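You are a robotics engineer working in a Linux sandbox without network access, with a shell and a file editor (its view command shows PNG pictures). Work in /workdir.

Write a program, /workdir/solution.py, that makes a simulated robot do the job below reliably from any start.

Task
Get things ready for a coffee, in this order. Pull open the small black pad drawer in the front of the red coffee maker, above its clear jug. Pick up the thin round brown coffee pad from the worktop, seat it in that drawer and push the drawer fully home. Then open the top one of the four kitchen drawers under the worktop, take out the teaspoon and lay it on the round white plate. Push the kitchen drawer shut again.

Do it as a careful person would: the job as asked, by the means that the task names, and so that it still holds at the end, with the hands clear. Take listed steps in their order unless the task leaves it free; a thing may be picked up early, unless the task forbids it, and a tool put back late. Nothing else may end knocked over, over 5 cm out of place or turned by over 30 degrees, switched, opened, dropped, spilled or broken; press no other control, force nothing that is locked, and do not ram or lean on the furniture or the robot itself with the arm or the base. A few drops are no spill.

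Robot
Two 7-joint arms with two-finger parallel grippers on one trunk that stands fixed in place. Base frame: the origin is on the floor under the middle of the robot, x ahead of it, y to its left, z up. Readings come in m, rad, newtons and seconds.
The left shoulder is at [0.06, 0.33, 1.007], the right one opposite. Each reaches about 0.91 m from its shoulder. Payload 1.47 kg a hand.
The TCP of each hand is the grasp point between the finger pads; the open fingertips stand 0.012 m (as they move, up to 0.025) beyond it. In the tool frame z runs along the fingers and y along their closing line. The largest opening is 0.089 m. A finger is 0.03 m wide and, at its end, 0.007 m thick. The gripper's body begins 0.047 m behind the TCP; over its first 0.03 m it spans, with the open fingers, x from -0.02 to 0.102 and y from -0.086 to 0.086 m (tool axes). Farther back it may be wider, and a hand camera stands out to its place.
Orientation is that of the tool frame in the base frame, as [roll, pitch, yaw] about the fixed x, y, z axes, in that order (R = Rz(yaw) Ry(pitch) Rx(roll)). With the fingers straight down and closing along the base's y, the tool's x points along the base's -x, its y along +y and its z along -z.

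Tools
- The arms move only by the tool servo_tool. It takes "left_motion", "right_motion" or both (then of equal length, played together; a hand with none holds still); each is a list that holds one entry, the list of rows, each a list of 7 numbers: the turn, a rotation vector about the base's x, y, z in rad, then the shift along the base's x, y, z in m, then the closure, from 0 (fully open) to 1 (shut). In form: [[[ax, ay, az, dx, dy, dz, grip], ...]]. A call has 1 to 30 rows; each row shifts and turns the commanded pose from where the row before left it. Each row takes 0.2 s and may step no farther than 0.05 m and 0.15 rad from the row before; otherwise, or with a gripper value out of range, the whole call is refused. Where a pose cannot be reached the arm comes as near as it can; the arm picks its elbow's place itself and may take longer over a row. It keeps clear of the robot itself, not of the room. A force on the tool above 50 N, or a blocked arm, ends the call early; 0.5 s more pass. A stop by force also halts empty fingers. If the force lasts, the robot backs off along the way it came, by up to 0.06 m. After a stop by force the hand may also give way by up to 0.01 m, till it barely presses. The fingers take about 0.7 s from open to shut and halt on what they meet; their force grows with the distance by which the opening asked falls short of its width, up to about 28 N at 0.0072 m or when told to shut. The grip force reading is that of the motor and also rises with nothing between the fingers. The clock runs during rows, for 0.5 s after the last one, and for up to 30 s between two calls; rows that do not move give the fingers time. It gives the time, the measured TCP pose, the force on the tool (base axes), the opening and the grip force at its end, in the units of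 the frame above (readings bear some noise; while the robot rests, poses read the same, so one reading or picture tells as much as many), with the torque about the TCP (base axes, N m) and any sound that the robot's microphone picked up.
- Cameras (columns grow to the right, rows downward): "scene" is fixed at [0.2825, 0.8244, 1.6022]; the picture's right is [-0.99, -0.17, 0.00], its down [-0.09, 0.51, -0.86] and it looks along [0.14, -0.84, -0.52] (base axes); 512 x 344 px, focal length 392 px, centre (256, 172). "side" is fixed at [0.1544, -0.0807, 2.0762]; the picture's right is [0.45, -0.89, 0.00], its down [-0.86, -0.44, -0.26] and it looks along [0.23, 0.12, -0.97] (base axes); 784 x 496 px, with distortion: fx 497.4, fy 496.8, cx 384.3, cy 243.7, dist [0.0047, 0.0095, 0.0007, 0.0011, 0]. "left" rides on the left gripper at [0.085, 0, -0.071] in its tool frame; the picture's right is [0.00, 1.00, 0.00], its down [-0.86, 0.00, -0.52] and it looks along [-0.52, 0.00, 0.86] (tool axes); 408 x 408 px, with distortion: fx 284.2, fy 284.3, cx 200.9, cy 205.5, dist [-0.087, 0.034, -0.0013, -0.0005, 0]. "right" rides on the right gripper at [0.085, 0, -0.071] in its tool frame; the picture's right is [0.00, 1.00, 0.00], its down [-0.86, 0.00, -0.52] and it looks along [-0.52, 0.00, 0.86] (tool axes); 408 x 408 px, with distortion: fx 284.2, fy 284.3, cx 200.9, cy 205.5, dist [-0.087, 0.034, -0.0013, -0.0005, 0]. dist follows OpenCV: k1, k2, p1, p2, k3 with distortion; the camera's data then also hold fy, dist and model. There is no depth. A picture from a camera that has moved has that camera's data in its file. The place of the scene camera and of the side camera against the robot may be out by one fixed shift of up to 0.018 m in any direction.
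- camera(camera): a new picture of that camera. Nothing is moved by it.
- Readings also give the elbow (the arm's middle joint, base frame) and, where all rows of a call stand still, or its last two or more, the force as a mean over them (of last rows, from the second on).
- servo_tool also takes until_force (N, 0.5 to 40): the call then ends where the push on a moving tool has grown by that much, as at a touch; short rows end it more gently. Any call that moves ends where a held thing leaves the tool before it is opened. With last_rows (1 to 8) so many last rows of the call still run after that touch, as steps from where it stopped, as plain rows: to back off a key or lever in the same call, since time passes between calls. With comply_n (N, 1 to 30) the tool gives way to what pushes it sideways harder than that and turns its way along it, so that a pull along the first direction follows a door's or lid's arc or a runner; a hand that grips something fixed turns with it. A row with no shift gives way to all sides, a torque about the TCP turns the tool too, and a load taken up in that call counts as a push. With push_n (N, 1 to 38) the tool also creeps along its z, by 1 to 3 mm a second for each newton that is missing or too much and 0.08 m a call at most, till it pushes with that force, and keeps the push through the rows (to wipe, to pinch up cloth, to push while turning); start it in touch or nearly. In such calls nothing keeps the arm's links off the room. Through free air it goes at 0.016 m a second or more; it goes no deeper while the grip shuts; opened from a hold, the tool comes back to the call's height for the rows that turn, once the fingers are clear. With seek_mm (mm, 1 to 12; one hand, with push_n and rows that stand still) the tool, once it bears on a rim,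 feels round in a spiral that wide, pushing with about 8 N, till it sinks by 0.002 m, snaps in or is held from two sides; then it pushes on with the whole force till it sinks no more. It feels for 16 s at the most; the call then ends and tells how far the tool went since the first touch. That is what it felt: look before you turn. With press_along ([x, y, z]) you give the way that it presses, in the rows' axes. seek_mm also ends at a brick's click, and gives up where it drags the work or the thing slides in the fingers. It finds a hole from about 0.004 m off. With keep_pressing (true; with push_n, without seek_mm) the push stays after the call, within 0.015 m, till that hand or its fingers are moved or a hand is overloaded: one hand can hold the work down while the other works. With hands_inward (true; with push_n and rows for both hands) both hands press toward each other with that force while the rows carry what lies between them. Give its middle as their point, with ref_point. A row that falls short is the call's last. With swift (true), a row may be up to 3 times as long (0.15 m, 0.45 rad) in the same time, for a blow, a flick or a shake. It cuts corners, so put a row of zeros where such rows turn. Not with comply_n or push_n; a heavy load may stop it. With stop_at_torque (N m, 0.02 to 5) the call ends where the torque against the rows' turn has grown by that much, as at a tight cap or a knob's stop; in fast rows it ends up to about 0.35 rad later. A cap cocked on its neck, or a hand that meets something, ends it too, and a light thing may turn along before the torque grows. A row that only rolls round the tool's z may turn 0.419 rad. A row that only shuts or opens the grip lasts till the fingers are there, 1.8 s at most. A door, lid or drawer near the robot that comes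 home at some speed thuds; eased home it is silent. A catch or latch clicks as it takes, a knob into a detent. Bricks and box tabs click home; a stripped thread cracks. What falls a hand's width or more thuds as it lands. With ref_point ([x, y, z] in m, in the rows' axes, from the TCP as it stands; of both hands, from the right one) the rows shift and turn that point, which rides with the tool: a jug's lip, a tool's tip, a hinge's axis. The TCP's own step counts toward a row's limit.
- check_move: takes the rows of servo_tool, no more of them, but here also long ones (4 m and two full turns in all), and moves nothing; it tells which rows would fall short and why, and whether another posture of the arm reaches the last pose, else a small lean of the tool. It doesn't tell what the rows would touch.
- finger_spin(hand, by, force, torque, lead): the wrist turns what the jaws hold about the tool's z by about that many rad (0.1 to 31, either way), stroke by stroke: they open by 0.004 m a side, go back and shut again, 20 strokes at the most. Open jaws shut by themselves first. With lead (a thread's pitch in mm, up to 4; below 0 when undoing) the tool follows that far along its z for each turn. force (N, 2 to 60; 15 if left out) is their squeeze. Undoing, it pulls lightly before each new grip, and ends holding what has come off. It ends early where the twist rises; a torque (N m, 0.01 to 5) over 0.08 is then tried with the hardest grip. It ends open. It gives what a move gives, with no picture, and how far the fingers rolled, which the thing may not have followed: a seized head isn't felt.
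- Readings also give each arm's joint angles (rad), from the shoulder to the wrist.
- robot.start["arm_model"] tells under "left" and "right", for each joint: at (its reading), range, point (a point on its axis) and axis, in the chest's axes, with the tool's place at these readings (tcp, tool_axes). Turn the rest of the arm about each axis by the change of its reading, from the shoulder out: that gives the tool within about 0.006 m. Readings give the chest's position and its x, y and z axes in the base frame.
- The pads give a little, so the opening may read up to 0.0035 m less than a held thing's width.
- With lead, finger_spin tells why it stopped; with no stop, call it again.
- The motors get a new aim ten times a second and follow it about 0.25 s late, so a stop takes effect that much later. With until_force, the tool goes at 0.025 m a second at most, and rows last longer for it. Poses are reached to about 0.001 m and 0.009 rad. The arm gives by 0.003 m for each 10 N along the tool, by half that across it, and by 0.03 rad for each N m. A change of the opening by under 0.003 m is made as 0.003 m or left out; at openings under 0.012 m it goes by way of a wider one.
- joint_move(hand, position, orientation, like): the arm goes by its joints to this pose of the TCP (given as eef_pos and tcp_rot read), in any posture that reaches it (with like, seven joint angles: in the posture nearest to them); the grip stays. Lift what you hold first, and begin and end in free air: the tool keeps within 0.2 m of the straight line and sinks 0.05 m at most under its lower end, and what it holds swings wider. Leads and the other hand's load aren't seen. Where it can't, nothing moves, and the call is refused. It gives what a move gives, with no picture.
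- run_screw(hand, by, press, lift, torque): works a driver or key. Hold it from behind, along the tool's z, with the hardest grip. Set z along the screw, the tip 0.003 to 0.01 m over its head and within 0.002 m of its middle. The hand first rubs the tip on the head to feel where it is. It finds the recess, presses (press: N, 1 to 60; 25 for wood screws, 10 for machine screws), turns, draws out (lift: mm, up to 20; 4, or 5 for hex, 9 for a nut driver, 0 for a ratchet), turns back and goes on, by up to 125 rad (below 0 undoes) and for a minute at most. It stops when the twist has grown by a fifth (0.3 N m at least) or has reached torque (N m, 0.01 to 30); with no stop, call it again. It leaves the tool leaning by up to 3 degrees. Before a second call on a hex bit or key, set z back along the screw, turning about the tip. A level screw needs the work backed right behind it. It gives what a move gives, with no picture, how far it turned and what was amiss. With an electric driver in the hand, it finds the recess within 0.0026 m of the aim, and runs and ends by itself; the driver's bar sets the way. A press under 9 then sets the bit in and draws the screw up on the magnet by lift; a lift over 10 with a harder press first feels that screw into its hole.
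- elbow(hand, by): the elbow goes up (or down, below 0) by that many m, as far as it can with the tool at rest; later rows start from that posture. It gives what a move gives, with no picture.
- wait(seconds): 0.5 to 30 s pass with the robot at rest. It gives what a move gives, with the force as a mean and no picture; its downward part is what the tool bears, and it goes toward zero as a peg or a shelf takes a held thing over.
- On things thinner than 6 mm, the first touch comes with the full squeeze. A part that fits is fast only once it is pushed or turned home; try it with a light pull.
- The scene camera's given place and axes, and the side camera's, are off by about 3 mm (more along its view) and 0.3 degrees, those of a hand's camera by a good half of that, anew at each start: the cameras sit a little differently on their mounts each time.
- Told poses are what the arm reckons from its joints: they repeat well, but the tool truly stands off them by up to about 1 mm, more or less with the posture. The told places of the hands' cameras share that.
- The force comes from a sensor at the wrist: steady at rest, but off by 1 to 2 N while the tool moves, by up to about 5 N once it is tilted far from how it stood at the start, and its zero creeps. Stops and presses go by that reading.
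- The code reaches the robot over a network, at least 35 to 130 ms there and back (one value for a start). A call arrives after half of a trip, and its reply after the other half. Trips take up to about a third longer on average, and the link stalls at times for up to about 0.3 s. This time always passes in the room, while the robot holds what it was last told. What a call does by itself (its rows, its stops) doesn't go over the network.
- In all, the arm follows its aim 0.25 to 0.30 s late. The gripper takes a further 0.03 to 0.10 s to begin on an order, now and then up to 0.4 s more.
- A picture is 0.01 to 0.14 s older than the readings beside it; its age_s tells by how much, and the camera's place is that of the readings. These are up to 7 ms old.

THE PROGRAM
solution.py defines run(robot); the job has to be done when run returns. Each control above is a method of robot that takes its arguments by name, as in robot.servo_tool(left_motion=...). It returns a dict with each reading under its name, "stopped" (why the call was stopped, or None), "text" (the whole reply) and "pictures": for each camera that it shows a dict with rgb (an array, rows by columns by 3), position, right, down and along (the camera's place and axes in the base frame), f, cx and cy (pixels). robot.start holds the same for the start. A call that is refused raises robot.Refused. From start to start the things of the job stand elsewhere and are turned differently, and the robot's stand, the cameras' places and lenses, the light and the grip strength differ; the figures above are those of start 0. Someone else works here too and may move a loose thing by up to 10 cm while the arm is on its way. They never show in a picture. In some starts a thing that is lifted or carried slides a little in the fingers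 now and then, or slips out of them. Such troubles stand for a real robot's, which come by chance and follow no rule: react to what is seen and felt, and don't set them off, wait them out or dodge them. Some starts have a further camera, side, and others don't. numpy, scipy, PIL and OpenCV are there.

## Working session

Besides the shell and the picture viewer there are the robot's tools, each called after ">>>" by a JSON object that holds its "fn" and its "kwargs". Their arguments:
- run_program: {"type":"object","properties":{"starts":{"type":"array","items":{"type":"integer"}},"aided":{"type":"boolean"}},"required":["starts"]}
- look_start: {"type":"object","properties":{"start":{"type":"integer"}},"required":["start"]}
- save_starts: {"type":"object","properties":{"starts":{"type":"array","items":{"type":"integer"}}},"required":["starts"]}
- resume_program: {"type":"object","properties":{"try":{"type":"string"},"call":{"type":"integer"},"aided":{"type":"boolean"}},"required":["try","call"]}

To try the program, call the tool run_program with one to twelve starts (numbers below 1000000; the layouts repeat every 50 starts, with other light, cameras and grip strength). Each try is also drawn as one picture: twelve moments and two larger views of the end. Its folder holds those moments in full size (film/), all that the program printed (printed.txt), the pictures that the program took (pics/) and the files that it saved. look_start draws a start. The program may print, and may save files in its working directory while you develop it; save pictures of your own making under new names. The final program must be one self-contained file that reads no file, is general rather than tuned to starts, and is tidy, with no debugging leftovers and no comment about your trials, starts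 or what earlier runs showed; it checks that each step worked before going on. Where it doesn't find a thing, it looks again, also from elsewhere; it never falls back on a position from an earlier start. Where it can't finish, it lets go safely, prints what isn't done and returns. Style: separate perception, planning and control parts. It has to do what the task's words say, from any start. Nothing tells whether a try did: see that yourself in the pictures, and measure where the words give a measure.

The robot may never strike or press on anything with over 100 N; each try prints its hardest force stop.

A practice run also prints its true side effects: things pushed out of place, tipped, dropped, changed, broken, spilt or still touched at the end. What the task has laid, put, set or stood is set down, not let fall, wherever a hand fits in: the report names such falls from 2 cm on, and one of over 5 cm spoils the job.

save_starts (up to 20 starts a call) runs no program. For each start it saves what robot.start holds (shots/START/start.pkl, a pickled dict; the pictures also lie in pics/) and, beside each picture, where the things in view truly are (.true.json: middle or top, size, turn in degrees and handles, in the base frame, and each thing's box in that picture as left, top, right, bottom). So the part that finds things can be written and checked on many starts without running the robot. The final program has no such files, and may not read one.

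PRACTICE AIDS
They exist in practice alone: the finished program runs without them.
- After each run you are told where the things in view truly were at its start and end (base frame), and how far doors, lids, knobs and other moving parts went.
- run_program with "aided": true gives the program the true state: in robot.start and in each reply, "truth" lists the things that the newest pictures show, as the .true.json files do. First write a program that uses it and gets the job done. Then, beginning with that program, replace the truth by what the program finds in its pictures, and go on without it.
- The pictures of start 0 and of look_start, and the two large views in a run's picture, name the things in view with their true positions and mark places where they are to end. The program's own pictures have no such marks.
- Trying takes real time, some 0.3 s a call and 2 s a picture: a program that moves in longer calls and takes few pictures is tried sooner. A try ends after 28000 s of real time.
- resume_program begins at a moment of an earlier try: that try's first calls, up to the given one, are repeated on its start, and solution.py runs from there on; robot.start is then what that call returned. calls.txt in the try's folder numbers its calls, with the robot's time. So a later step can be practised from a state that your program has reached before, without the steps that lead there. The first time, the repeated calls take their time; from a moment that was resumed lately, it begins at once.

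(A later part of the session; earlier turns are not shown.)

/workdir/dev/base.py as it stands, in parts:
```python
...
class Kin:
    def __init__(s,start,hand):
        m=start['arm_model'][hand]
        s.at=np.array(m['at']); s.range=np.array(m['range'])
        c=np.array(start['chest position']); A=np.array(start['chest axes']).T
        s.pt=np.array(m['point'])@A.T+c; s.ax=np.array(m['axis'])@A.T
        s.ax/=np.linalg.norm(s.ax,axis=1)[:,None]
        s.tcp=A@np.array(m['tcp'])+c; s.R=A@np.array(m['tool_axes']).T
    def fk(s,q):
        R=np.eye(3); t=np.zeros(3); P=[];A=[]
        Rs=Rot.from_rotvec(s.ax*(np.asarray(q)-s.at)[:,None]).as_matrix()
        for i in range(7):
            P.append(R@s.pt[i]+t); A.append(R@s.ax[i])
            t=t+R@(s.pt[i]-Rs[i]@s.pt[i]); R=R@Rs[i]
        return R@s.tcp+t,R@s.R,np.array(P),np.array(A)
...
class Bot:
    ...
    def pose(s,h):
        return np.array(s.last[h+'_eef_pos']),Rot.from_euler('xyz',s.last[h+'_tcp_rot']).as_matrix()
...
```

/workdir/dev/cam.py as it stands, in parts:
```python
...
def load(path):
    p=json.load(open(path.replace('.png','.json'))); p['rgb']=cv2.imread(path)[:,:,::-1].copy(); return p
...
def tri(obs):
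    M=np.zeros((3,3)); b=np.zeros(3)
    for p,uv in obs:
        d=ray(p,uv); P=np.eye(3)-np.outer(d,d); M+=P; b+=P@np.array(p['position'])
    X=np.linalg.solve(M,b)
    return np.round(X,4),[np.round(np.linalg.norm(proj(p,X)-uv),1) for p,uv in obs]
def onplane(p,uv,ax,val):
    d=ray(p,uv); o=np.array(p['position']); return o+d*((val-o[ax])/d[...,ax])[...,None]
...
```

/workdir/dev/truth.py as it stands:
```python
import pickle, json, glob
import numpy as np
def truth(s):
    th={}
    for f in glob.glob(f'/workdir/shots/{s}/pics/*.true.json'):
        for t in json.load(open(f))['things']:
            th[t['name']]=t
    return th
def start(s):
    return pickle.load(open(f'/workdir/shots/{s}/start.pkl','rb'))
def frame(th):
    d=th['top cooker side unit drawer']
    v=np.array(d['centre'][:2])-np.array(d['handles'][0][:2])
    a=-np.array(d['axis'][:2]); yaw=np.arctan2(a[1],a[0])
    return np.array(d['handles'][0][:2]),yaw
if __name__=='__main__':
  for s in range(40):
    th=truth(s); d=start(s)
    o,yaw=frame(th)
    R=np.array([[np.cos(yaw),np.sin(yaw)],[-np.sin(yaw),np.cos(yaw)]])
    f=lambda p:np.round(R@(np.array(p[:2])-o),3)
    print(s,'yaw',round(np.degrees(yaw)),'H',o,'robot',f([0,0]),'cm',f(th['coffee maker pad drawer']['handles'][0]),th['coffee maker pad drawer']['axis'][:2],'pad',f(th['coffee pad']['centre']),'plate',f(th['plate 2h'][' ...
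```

View /workdir/view/m1.png

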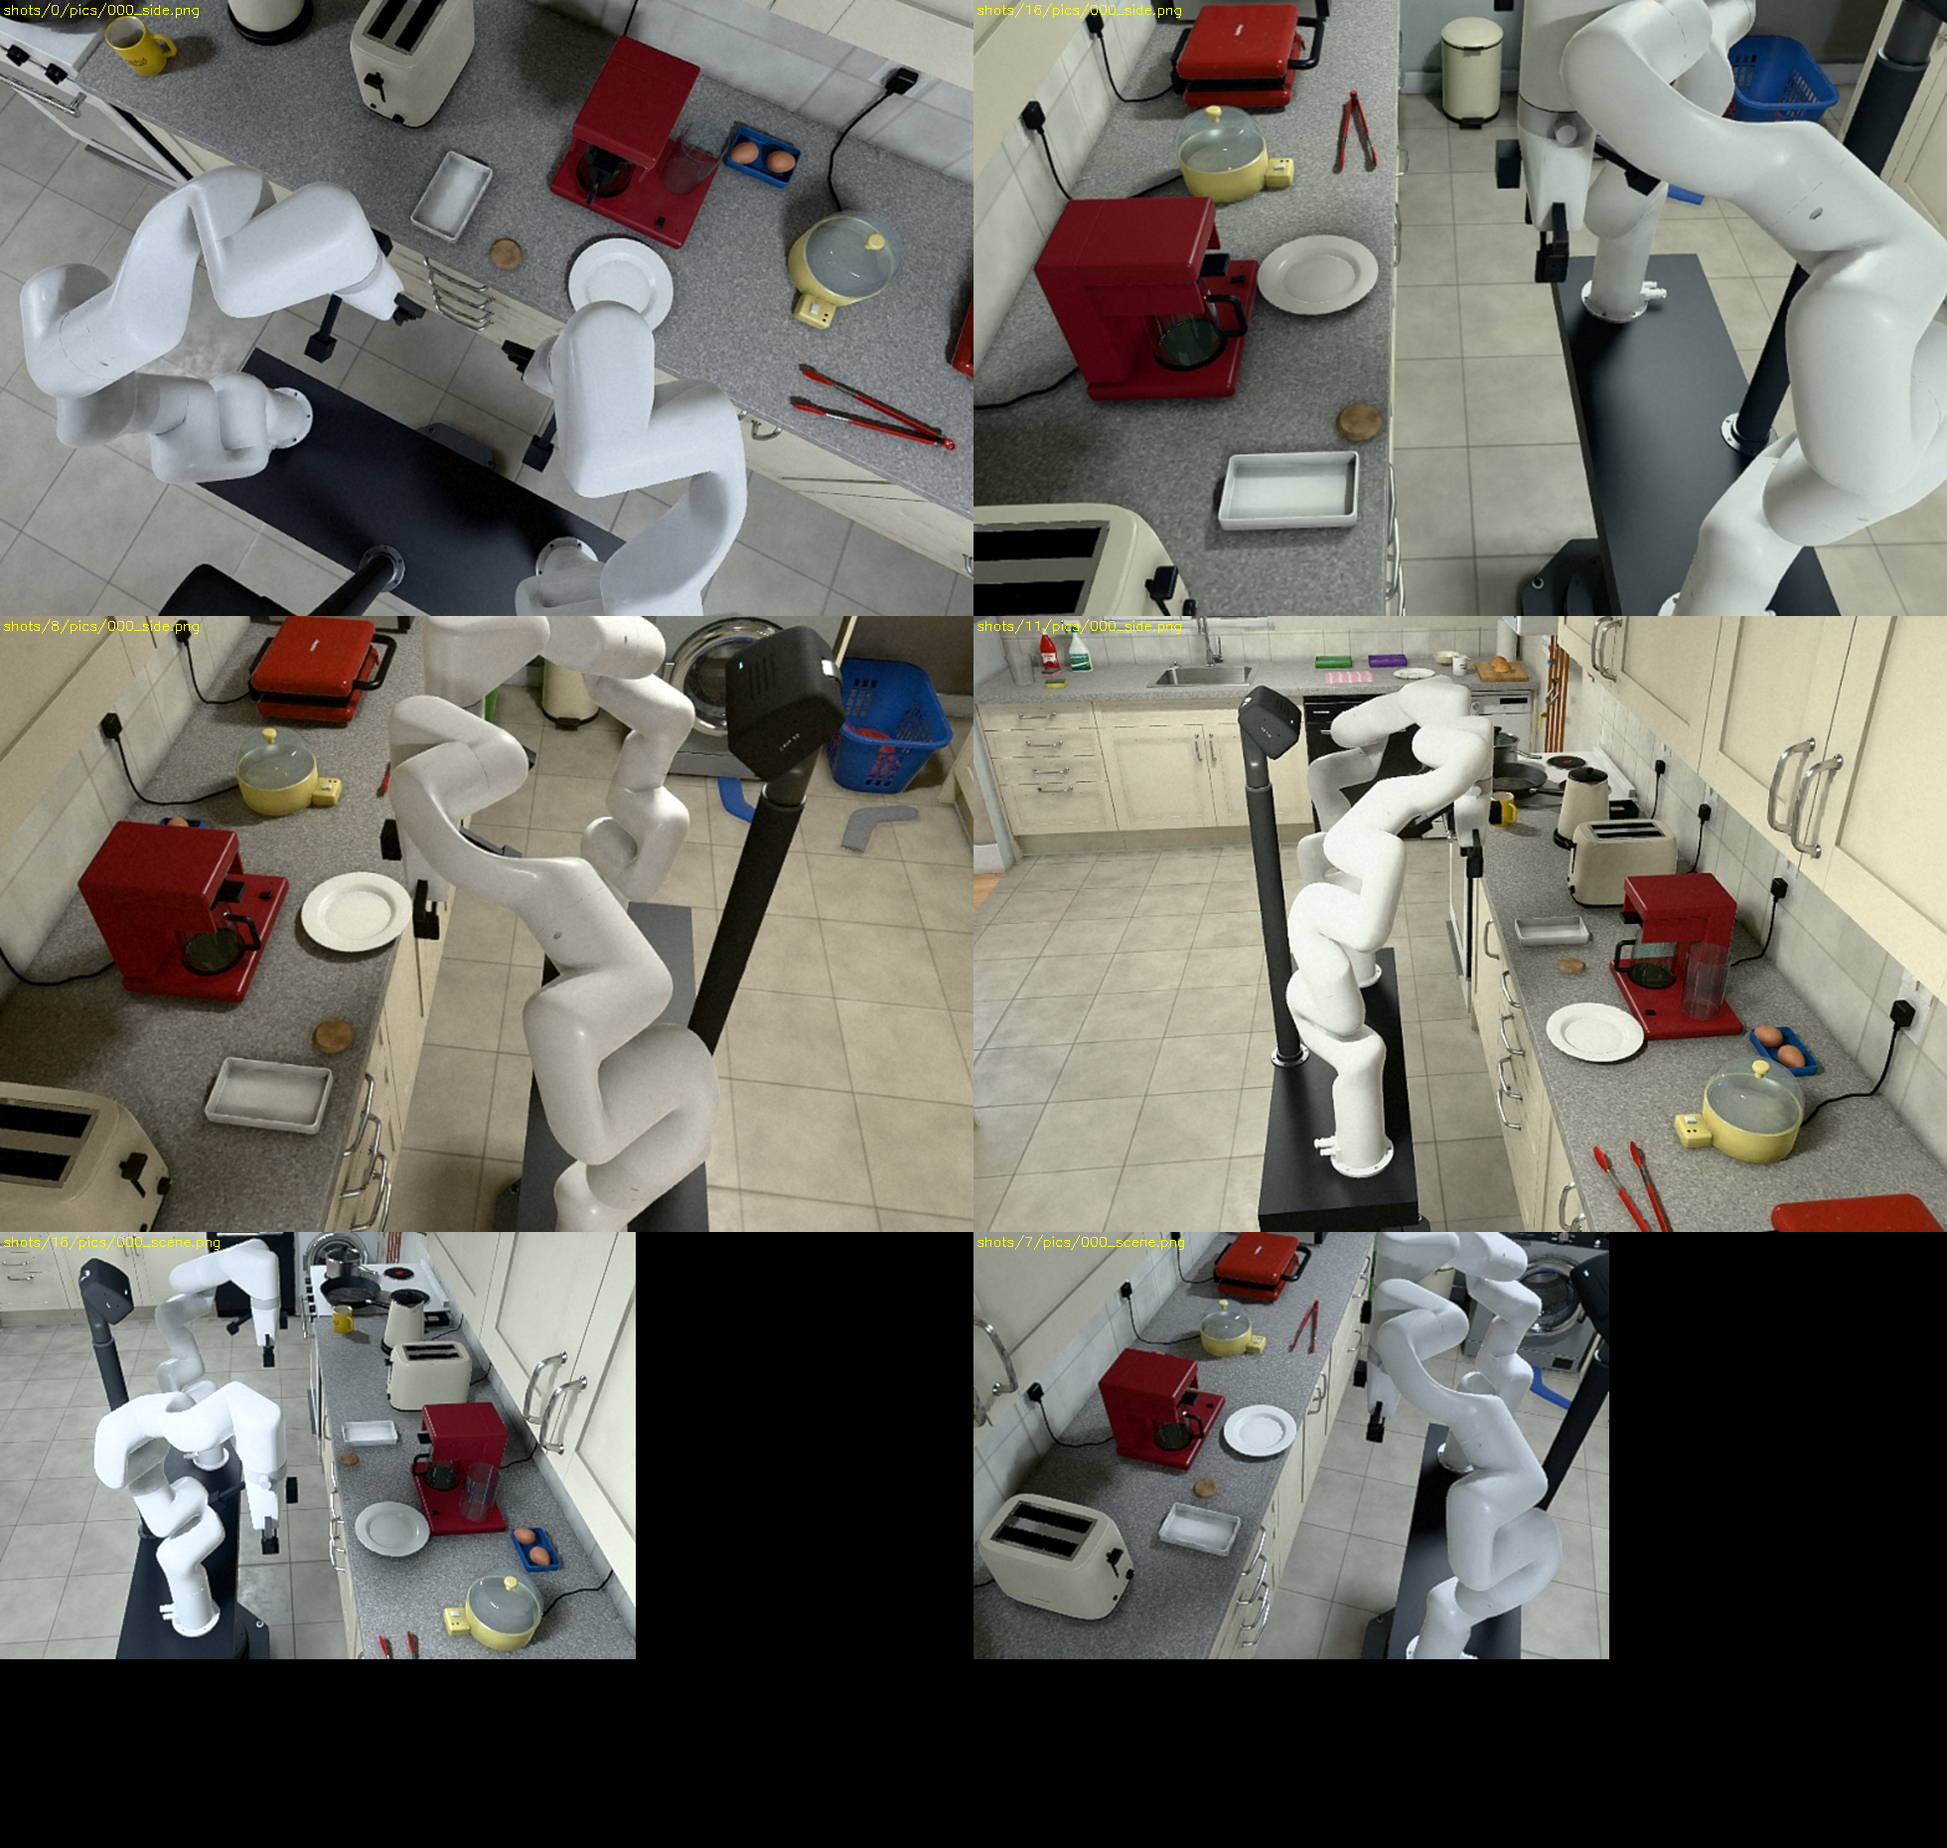

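```bash
cd /workdir && cat > /tmp/t.py <<'EOF'
import sys; sys.path.insert(0,'/workdir/dev')
from cam import *
np.set_printoptions(precision=3,suppress=True)
fs=['0/pics/000_side','16/pics/000_side','8/pics/000_side','11/pics/000_side','16/pics/000_scene','7/pics/000_scene']
Hs=[(0.478,.143),(0.478,.143),(.428,.143),(.428,.143),(.478,.143),(.528,.193)]
ims=[load('/workdir/shots/'+n+'.png') for n in fs]
def o(x,y,kit=False):
    k=int(y//620)*2+int(x//980); p=dict(ims[k])
    if kit: p['position']=np.array(p['position'])-[*Hs[k],0]
    return p,np.array([(x%980+.5)/1.25-.5,(y%620+.5)/1.25-.5])
def T(name,*pts,kit=False): print(name,*tri([o(*p,kit) for p in pts]))
T('mast foot',(385,571),(1762,436),(1298,1063))
T('mast collar',(1914,62),(787,808),(1265,792),(104,1352))
T('head',(790,700),(1277,725),(106,1298))
T('table corner +y',(257,350),(1401,954))
T('table corner -y',(1563,256),(1427,1210),(1438,1433))
T('table corner -y back',(1708,256),(1267,1222),(696,912))
T('wall handle bottom',(1808,843),(545,1448),kit=True)
T('wall handle bottom2',(1828,857),(563,1459),kit=True)
T('wall handle top',(1848,767),(586,1390),kit=True)
for pt in [(980,152),(1110,0),(0,815),(165,620),(1960,1005),(640,1600),(980,50)]:
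    print(onplane(*o(*pt,True),0,.3))
T('toaster lever',(376,80),(1172,585),(133,1172),(1122,1568),kit=True)
T('toaster top',(410,10),(432,1360),(1632,833),(1060,1535),kit=True)
T('egg boiler knob',(880,243),(1222,117),(272,742),(1772,1075),(514,1592),kit=True)
T('egg boiler switch',(820,312),(1290,168),(330,792),(1700,1132),(460,1622),kit=True)
T('mug',(128,32),(1513,802),(345,1322),kit=True)
EOF
python3 /tmp/t.py
```

```text
mast foot [-0.103 -0.002  0.757] [np.float64(0.9), np.float64(0.7), np.float64(0.6)]
mast collar [-0.1    0.001  1.412] [np.float64(2.5), np.float64(5.1), np.float64(2.6), np.float64(0.3)]
head [-0.066 -0.003  1.547] [np.float64(2.0), np.float64(1.4), np.float64(0.6)]
table corner +y [0.157 0.466 0.748] [np.float64(0.4), np.float64(0.3)]
table corner -y [ 0.165 -0.465  0.755] [np.float64(1.9), np.float64(2.5), np.float64(2.2)]
table corner -y back [-0.132 -0.461  0.755] [np.float64(0.5), np.float64(1.4), np.float64(1.8)]
wall handle bottom [ 0.258 -0.716  1.523] [np.float64(0.7), np.float64(0.6)]
wall handle bottom2 [ 0.29  -0.72   1.502] [np.float64(0.1), np.float64(0.0)]
wall handle top [ 0.297 -0.708  1.626] [np.float64(0.5), np.float64(0.4)]
[0.3   0.091 1.472]
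[ 0.3   -0.256  1.448]
[0.3   0.088 1.492]
[ 0.3   -0.337  1.483]
[ 0.3   -2.012  2.902]
[ 0.3   -0.976  1.47 ]
[0.3   0.031 1.529]
toaster lever [0.207 0.261 1.084] [np.float64(1.5), np.float64(2.9), np.float64(3.6), np.float64(0.6)]
toaster top [0.338 0.252 1.123] [np.float64(2.3), np.float64(0.3), np.float64(1.3), np.float64(1.8)]
egg boiler knob [ 0.324 -0.656  1.066] [np.float64(3.3), np.float64(0.6), np.float64(1.8), np.float64(1.8), np.float64(1.6)]
egg boiler switch [ 0.218 -0.652  0.954] [np.float64(1.5), np.float64(1.1), np.float64(2.2), np.float64(5.2), np.float64(3.7)]
mug [0.116 0.8   1.   ] [np.float64(0.5), np.float64(1.0), np.float64(0.9)]
```

```bash
mkdir -p /workdir/src && cd /workdir/src && cat > a_geometry.py <<'EOF'
"""Get things ready for a coffee: a pad into the coffee maker, a teaspoon onto the plate.

Parts: geometry, the shapes of the things, perception, planning, control, the job.
All lengths are in metres, angles in radians, places in the robot's base frame unless
a Frame is named.
"""
from collections import namedtuple
from dataclasses import dataclass, field, replace
from itertools import product

import cv2
import numpy as np
from scipy import ndimage, optimize
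from scipy.spatial.transform import Rotation

# ======================================================================================
# Geometry
# ======================================================================================

HANDS = ("left", "right")
UP = np.array([0.0, 0.0, 1.0])
rad = np.radians


class Trouble(Exception):
    """A step could not be done."""


def turn(axis, angle):
    return Rotation.from_euler(axis, angle).as_matrix()


def tool_axes(heading, lean=0.0, roll=0.0):
    """Fingers down, tipped forward by lean towards heading, then rolled about themselves.

    With no roll they close across the heading and the camera trails behind them."""
    return turn("z", heading) @ turn("y", -lean) @ np.diag([-1.0, 1.0, -1.0]) @ turn("z", roll)


def bearing(vector):
    return float(np.arctan2(vector[1], vector[0]))


def wrapped(angle):
    return (angle + np.pi) % (2 * np.pi) - np.pi


class Pose(namedtuple("Pose", "position axes")):
    """Place and orientation of a tool."""

    def shifted(self, offset):
        return Pose(self.position + offset, self.axes)

    def backed(self, distance):
        return self.shifted(-distance * self.axes[:, 2])

    def gap_to(self, other):
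        """The shift and the rotation vector that lead to the other pose."""
        return other.position - self.position, Rotation.from_matrix(other.axes @ self.axes.T).as_rotvec()


@dataclass(frozen=True)
class Frame:
    """An upright frame. For furniture and appliances x points into them, y to the left."""
    origin: np.ndarray
    heading: float

    @property
    def axes(self):
        cos, sin = np.cos(self.heading), np.sin(self.heading)
        return np.array([[cos, -sin, 0.0], [sin, cos, 0.0], [0.0, 0.0, 1.0]])

    @property
    def inward(self):
        return self.axes[:, 0]

    def to_base(self, local):
        return self.origin + np.asarray(local, float) @ self.axes.T

    def to_local(self, points):
        return (np.asarray(points, float) - self.origin) @ self.axes

    def moved(self, local):
        return Frame(self.to_base(local), self.heading)


BASE = Frame(np.zeros(3), 0.0)


@dataclass(frozen=True)
class Box:
    """An obstacle. The fingertips may touch it if it is marked so."""
    frame: Frame
    low: tuple
    high: tuple
    touchable: bool = False

    def distance(self, points):
        local = self.frame.to_local(points)
        beyond = np.maximum(np.subtract(self.low, local), local - self.high)
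        return np.linalg.norm(np.maximum(beyond, 0), axis=-1) + np.minimum(beyond.max(axis=-1), 0)


EOF
cat > b_shapes.py <<'EOF'
# ======================================================================================
# Shapes: the build of the robot and of the things it handles (never their places)
# ======================================================================================

FULL_OPENING = 0.089
FINGER_HALF_WIDTH = 0.016
STAND_FRONT = 0.16
STAND = [Box(BASE, (-0.14, -0.47, 0.70), (STAND_FRONT, 0.47, 0.752)),
         Box(BASE, (-0.14, -0.04, 0.75), (-0.06, 0.04, 1.45)),
         Box(BASE, (-0.17, -0.13, 1.45), (0.03, 0.13, 1.65))]

# Kitchen units, from the upper front edge of the worktop.
WORKTOP_THICKNESS = 0.04
UNIT_SETBACK = 0.028
LOW_THINGS = 0.035
APPLIANCE_SETBACK, APPLIANCE_HEIGHT = 0.19, 0.26
CUPBOARD_SETBACK, CUPBOARD_HEIGHT = 0.25, 0.53

# Kitchen drawer, from the middle of its handle's bar.
BAR_RADIUS, BAR_HALF_SPAN = 0.006, 0.08
FRONT_FACE, FRONT_BACK, FRONT_TOP, FRONT_HALF_WIDTH = 0.030, 0.050, 0.072, 0.25
TRAY_FLOOR, TRAY_HALF_WIDTH, TRAY_RIM, TRAY_BACK = -0.037, 0.21, 0.05, 0.49


def finger_reach(width):
    """How far the fingertips stand beyond the TCP at this opening."""
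    return np.sqrt(0.055 ** 2 - (width / 2 - 0.0087) ** 2) - 0.0305


FINGERTIP_BALLS = 4


def hand_balls(width):
    """Balls (x, y, z, radius) in the tool frame that cover a hand, fingertips first."""
    tip, half = finger_reach(width), width / 2
    knuckle = np.array([0.0, 0.043 + 0.4 * width, -0.044 - 0.27 * width, 0.010])
    right = [(0.010, half + 0.003, tip - 0.005, 0.006), (-0.010, half + 0.003, tip - 0.005, 0.006),
             (0.009, half + 0.006, tip - 0.024, 0.008), (-0.009, half + 0.006, tip - 0.024, 0.008),
             (0.0, half + 0.008, tip - 0.046, 0.015), knuckle,
             (0.0, 0.030, -0.068, 0.026), (0.0, 0.022, -0.100, 0.033), (0.0, 0.014, -0.135, 0.039)]
    sides = [np.multiply(ball, (1, side, 1, 1)) for ball in right for side in (1, -1)]
    return np.array(sides + [(0.095, 0.0, -0.084, 0.021), (0.06, 0.0, -0.108, 0.015), (-0.04, 0.0, -0.102, 0.028),
                             (0.0, 0.0, -0.180, 0.052), (0.0, 0.0, -0.220, 0.050), (0.0, 0.0, -0.255, 0.055)])


EOF
cat > d_planning.py <<'EOF'
# ======================================================================================
# Planning: postures and paths that are in reach and keep clear
# ======================================================================================

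class Chain:
    """Kinematics of one arm, for many postures at once."""

    def __init__(self, start, hand):
        model = start["arm_model"][hand]
        chest, axes = np.array(start["chest position"]), np.array(start["chest axes"])
        self.rest = np.array(model["at"])
        self.points = np.array(model["point"]) @ axes + chest
        self.axes = np.array(model["axis"]) @ axes
        self.axes /= np.linalg.norm(self.axes, axis=1, keepdims=True)
        self.tool = Pose(np.array(model["tcp"]) @ axes + chest, (np.array(model["tool_axes"]) @ axes).T)
        self.shoulder = self.points[0]
        self.skew = np.cross(np.eye(3)[None], self.axes[:, None])
        self.low, self.high = np.array(model["range"]).T
        self.high[3], self.low[5], self.high[5] = 2.85, -1.25, 2.7  # folded further, the arm meets itself

    def forward(self, postures):
        """Tool poses, and the points and axes of the joints."""
        angles = (postures - self.rest)[..., None, None]
        turns = np.eye(3) + np.sin(angles) * self.skew + (1 - np.cos(angles)) * (self.skew @ self.skew)
        rotation, shift = np.broadcast_to(np.eye(3), turns.shape[:-3] + (3, 3)), 0.0
        points, axes = [], []
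        for joint in range(7):
            points.append(rotation @ self.points[joint] + shift)
            axes.append(rotation @ self.axes[joint])
            rotation = rotation @ turns[..., joint, :, :]
            shift = points[-1] - rotation @ self.points[joint]
        tool = Pose(rotation @ self.tool.position + shift, rotation @ self.tool.axes)
        return tool, np.stack(points, -2), np.stack(axes, -2)

    def solve(self, goals, postures, rounds):
        """Move the joints by the least amount towards the goals, as the arm's own servo does."""
        for done in range(rounds + 1):
            tool, points, axes = self.forward(postures)
            twist = Rotation.from_matrix(goals.axes @ tool.axes.swapaxes(-1, -2)).as_rotvec()
            error = np.concatenate([goals.position - tool.position, 0.3 * twist], -1)
            if done == rounds:
                return postures, np.linalg.norm(error, axis=-1)
            jacobian = np.concatenate([np.cross(axes, tool.position[:, None] - points), 0.3 * axes], -1)
            gram = jacobian.swapaxes(-1, -2) @ jacobian + 1e-4 * np.eye(6)
            step = (jacobian @ np.linalg.solve(gram, error[..., None]))[..., 0]
            step *= np.minimum(1, 0.4 / (np.abs(step).max(-1, keepdims=True) + 1e-9))
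            postures = np.clip(postures + step, self.low, self.high)

    def seeds(self, target, count, generator):
        """Assorted postures with the elbow high that face the target."""
        seeds = generator.normal([0, -0.1, 0, 1.7, 0, 1.2, 0], [0.6, 0.4, 0.7, 0.4, 0.8, 0.6, 0], (count, 7))
        seeds[:, 0] += bearing(target - self.shoulder) * np.sign(self.axes[0, 2])
        seeds[:, 6] = np.linspace(-2.6, 2.6, count)
        return np.clip(seeds, self.low, self.high)

    def balls(self, postures, width):
        """Middles and radii of balls that cover the hand and the moving links."""
        tool, points, _ = self.forward(postures)
        hand = hand_balls(width)
        shoulder, elbow, wrist = points[..., 0, :], points[..., 3, :], points[..., 5, :]
        links = [wrist, 0.75 * wrist + 0.25 * elbow, 0.5 * (wrist + elbow), 0.25 * wrist + 0.75 * elbow,
                 elbow, 0.7 * elbow + 0.3 * shoulder]
        middles = tool.position[..., None, :] + hand[:, :3] @ tool.axes.swapaxes(-1, -2)
        return (np.concatenate([middles, np.stack(links, -2)], -2),
                np.concatenate([hand[:, 3], [0.085, 0.075, 0.08, 0.09, 0.10, 0.085]]))

    def column(self):
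        return Box(Frame(self.shoulder, 0.0), (-0.06, -0.06, -0.27), (0.06, 0.06, 0.05))


@dataclass
class Option:
    """One way to do a step: tool poses to pass in straight lines, and what speaks against it."""
    hand: str
    poses: list
    width: float
    penalty: float = 0.0
    notes: dict = field(default_factory=dict)


Plan = namedtuple("Plan", "option route")


class Planner:
    """Chooses among options, and finds the joint route to the chosen one's first pose."""
    SEEDS = 9
    COMFORT = 0.03

    def __init__(self, start):
        self.chains = {hand: Chain(start, hand) for hand in HANDS}
        self.generator = np.random.default_rng(0)

    def bearing_from(self, hand, point):
        return bearing(point - self.chains[hand].shoulder)

    def clearances(self, hand, postures, width, boxes, joints):
        """Free distance of each ball of the arm from the boxes, the stand and the other arm."""
        middles, radii = self.chains[hand].balls(postures, width)
        free = np.full(middles.shape[:-1], np.inf)
        for box in [*boxes, *STAND, *(chain.column() for chain in self.chains.values())]:
            first = FINGERTIP_BALLS if box.touchable else 0
            free[..., first:] = np.minimum(free[..., first:], box.distance(middles[..., first:, :]))
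        other = HANDS[1 - HANDS.index(hand)]
        others, sizes = self.chains[other].balls(joints[other], FULL_OPENING)
        for middle, size in zip(others, sizes):
            if size > 0.02:
                free = np.minimum(free, np.linalg.norm(middles - middle, axis=-1) - size - 0.02)
        return free - radii

    def rate(self, options, boxes, joints, from_here=False):
        """(cost, option, first posture) for every workable posture of one hand's options."""
        hand, chain = options[0].hand, self.chains[options[0].hand]
        seeds = joints[hand][None]
        if not from_here:
            seeds = np.vstack([seeds, chain.seeds(options[0].poses[0].position, self.SEEDS, self.generator)])
        which = np.repeat(np.arange(len(options)), len(seeds))
        positions = np.array([[pose.position for pose in option.poses] for option in options])
        axes = np.array([[pose.axes for pose in option.poses] for option in options])
        postures, error = chain.solve(Pose(positions[which, 0], axes[which, 0]), np.tile(seeds, (len(options), 1)), 30)
        which, path = which[error < 5e-4], postures[error < 5e-4, None]
        for leg in range(positions.shape[1] - 1):
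            shifts = positions[:, leg + 1] - positions[:, leg]
            twists = Rotation.from_matrix(axes[:, leg + 1] @ axes[:, leg].swapaxes(-1, -2)).as_rotvec()
            steps = 1 + int(max(np.linalg.norm(shifts, axis=1).max() / 0.025, np.linalg.norm(twists, axis=1).max() / 0.1))
            for share in np.linspace(0, 1, steps + 1)[1:]:
                if not len(which):
                    return []
                goals = Pose((positions[:, leg] + share * shifts)[which],
                             (Rotation.from_rotvec(share * twists).as_matrix() @ axes[:, leg])[which])
                postures, error = chain.solve(goals, path[:, -1], 3)
                smooth = (error < 1e-3) & (np.abs(postures - path[:, -1]).max(1) < 0.35)
                which, path = which[smooth], np.concatenate([path, postures[:, None]], 1)[smooth]
        if not len(which):
            return []
        slack = np.minimum(path - chain.low, chain.high - path).min(1)
        free = self.clearances(hand, path, options[0].width, boxes, joints).min(1)
        travel = np.abs(path[:, 0] - joints[hand]) @ [1, 1, 0.7, 0.7, 0.4, 0.4, 0.25]
        cost = (2.0 * np.square(np.maximum(0, 1 - free / self.COMFORT)).sum(1)
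                + 3.0 * np.square(np.maximum(0, 1 - slack / 0.4)).sum(1)
                + 3.0 * np.square(np.maximum(0, 1 - path[:, :, 3].min(1) / 0.9))
                + 0.25 * travel + 0.2 * np.abs(path[:, :, 2]).max(1))
        workable = (slack.min(1) > 0.08) & (free.min(1) > 0.002) & (path[:, :, 3].min(1) > 0.45)
        return [(cost[i] + options[which[i]].penalty, options[which[i]], path[i, 0]) for i in np.flatnonzero(workable)]

    def route(self, hand, goal, width, boxes, joints):
        """Postures that lead to the goal posture on a clear way, or None."""
        chain, start = self.chains[hand], joints[hand]
        wanted = np.minimum(self.clearances(hand, np.array([start, goal]), width, boxes, joints).min(0) - 0.005, 0.035)

        def clear(starts, goals):
            shares = np.linspace(0, 1, 25)[:, None, None]
            free = self.clearances(hand, starts + shares * (goals - starts), width, boxes, joints)
            return (free >= wanted).all(axis=(0, 2))

        if clear(start[None], goal[None])[0]:
            return [goal]
        for spread in (0.25, 0.5, 0.9):
            shares = self.generator.uniform(0, 1, (150, 7))
            vias = start + shares * (goal - start) + self.generator.normal(0, spread, (150, 7))
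            vias = np.clip(vias, chain.low + 0.2, chain.high - 0.2)
            vias = vias[clear(start[None], vias)]
            vias = vias[clear(vias, goal[None])]
            if len(vias):
                lengths = np.linalg.norm(vias - start, axis=1) + np.linalg.norm(vias - goal, axis=1)
                return [vias[np.argmin(lengths)], goal]
        return None

    def choose(self, options, boxes, travel_boxes, joints):
        """The best option that has a clear route to its first pose, or None."""
        rated = []
        for hand in HANDS:
            own = [option for option in options if option.hand == hand]
            rated += self.rate(own, boxes, joints) if own else []
        for _, option, posture in sorted(rated, key=lambda entry: entry[0])[:12]:
            route = self.route(option.hand, posture, FULL_OPENING, travel_boxes, joints)
            if route:
                return Plan(option, route)
        return None

    def choose_from_here(self, options, boxes, joints):
        """The best option whose first pose is the present one, kept in the present posture."""
        rated = self.rate(options, boxes, joints, from_here=True)
        return min(rated, key=lambda entry: entry[0])[1] if rated else None


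EOF
cat > /tmp/t.py <<'EOF'
import sys,time; sys.path.insert(0,'/workdir/dev')
for f in ['a_geometry','b_shapes','d_planning']: exec(open(f'/workdir/src/{f}.py').read())
import truth as TR, base
st=TR.start(0); c=Chain(st,'left'); k=base.Kin(st,'left')
q=np.random.default_rng(0).normal(size=7)
print(c.forward(q)[0], k.fk(q)[:2])
EOF
python3 /tmp/t.py
```

```text
Pose(position=array([-0.01428417,  0.31467887,  1.90215719]), axes=array([[-0.03059559, -0.95570692,  0.29272593],
       [ 0.98860329, -0.07212329, -0.13214358],
       [ 0.14740301,  0.28534673,  0.94702151]])) (array([-0.01428417,  0.31467887,  1.90215719]), array([[-0.03059559, -0.95570692,  0.29272593],
       [ 0.98860329, -0.07212329, -0.13214358],
       [ 0.14740301,  0.28534673,  0.94702151]]))
```

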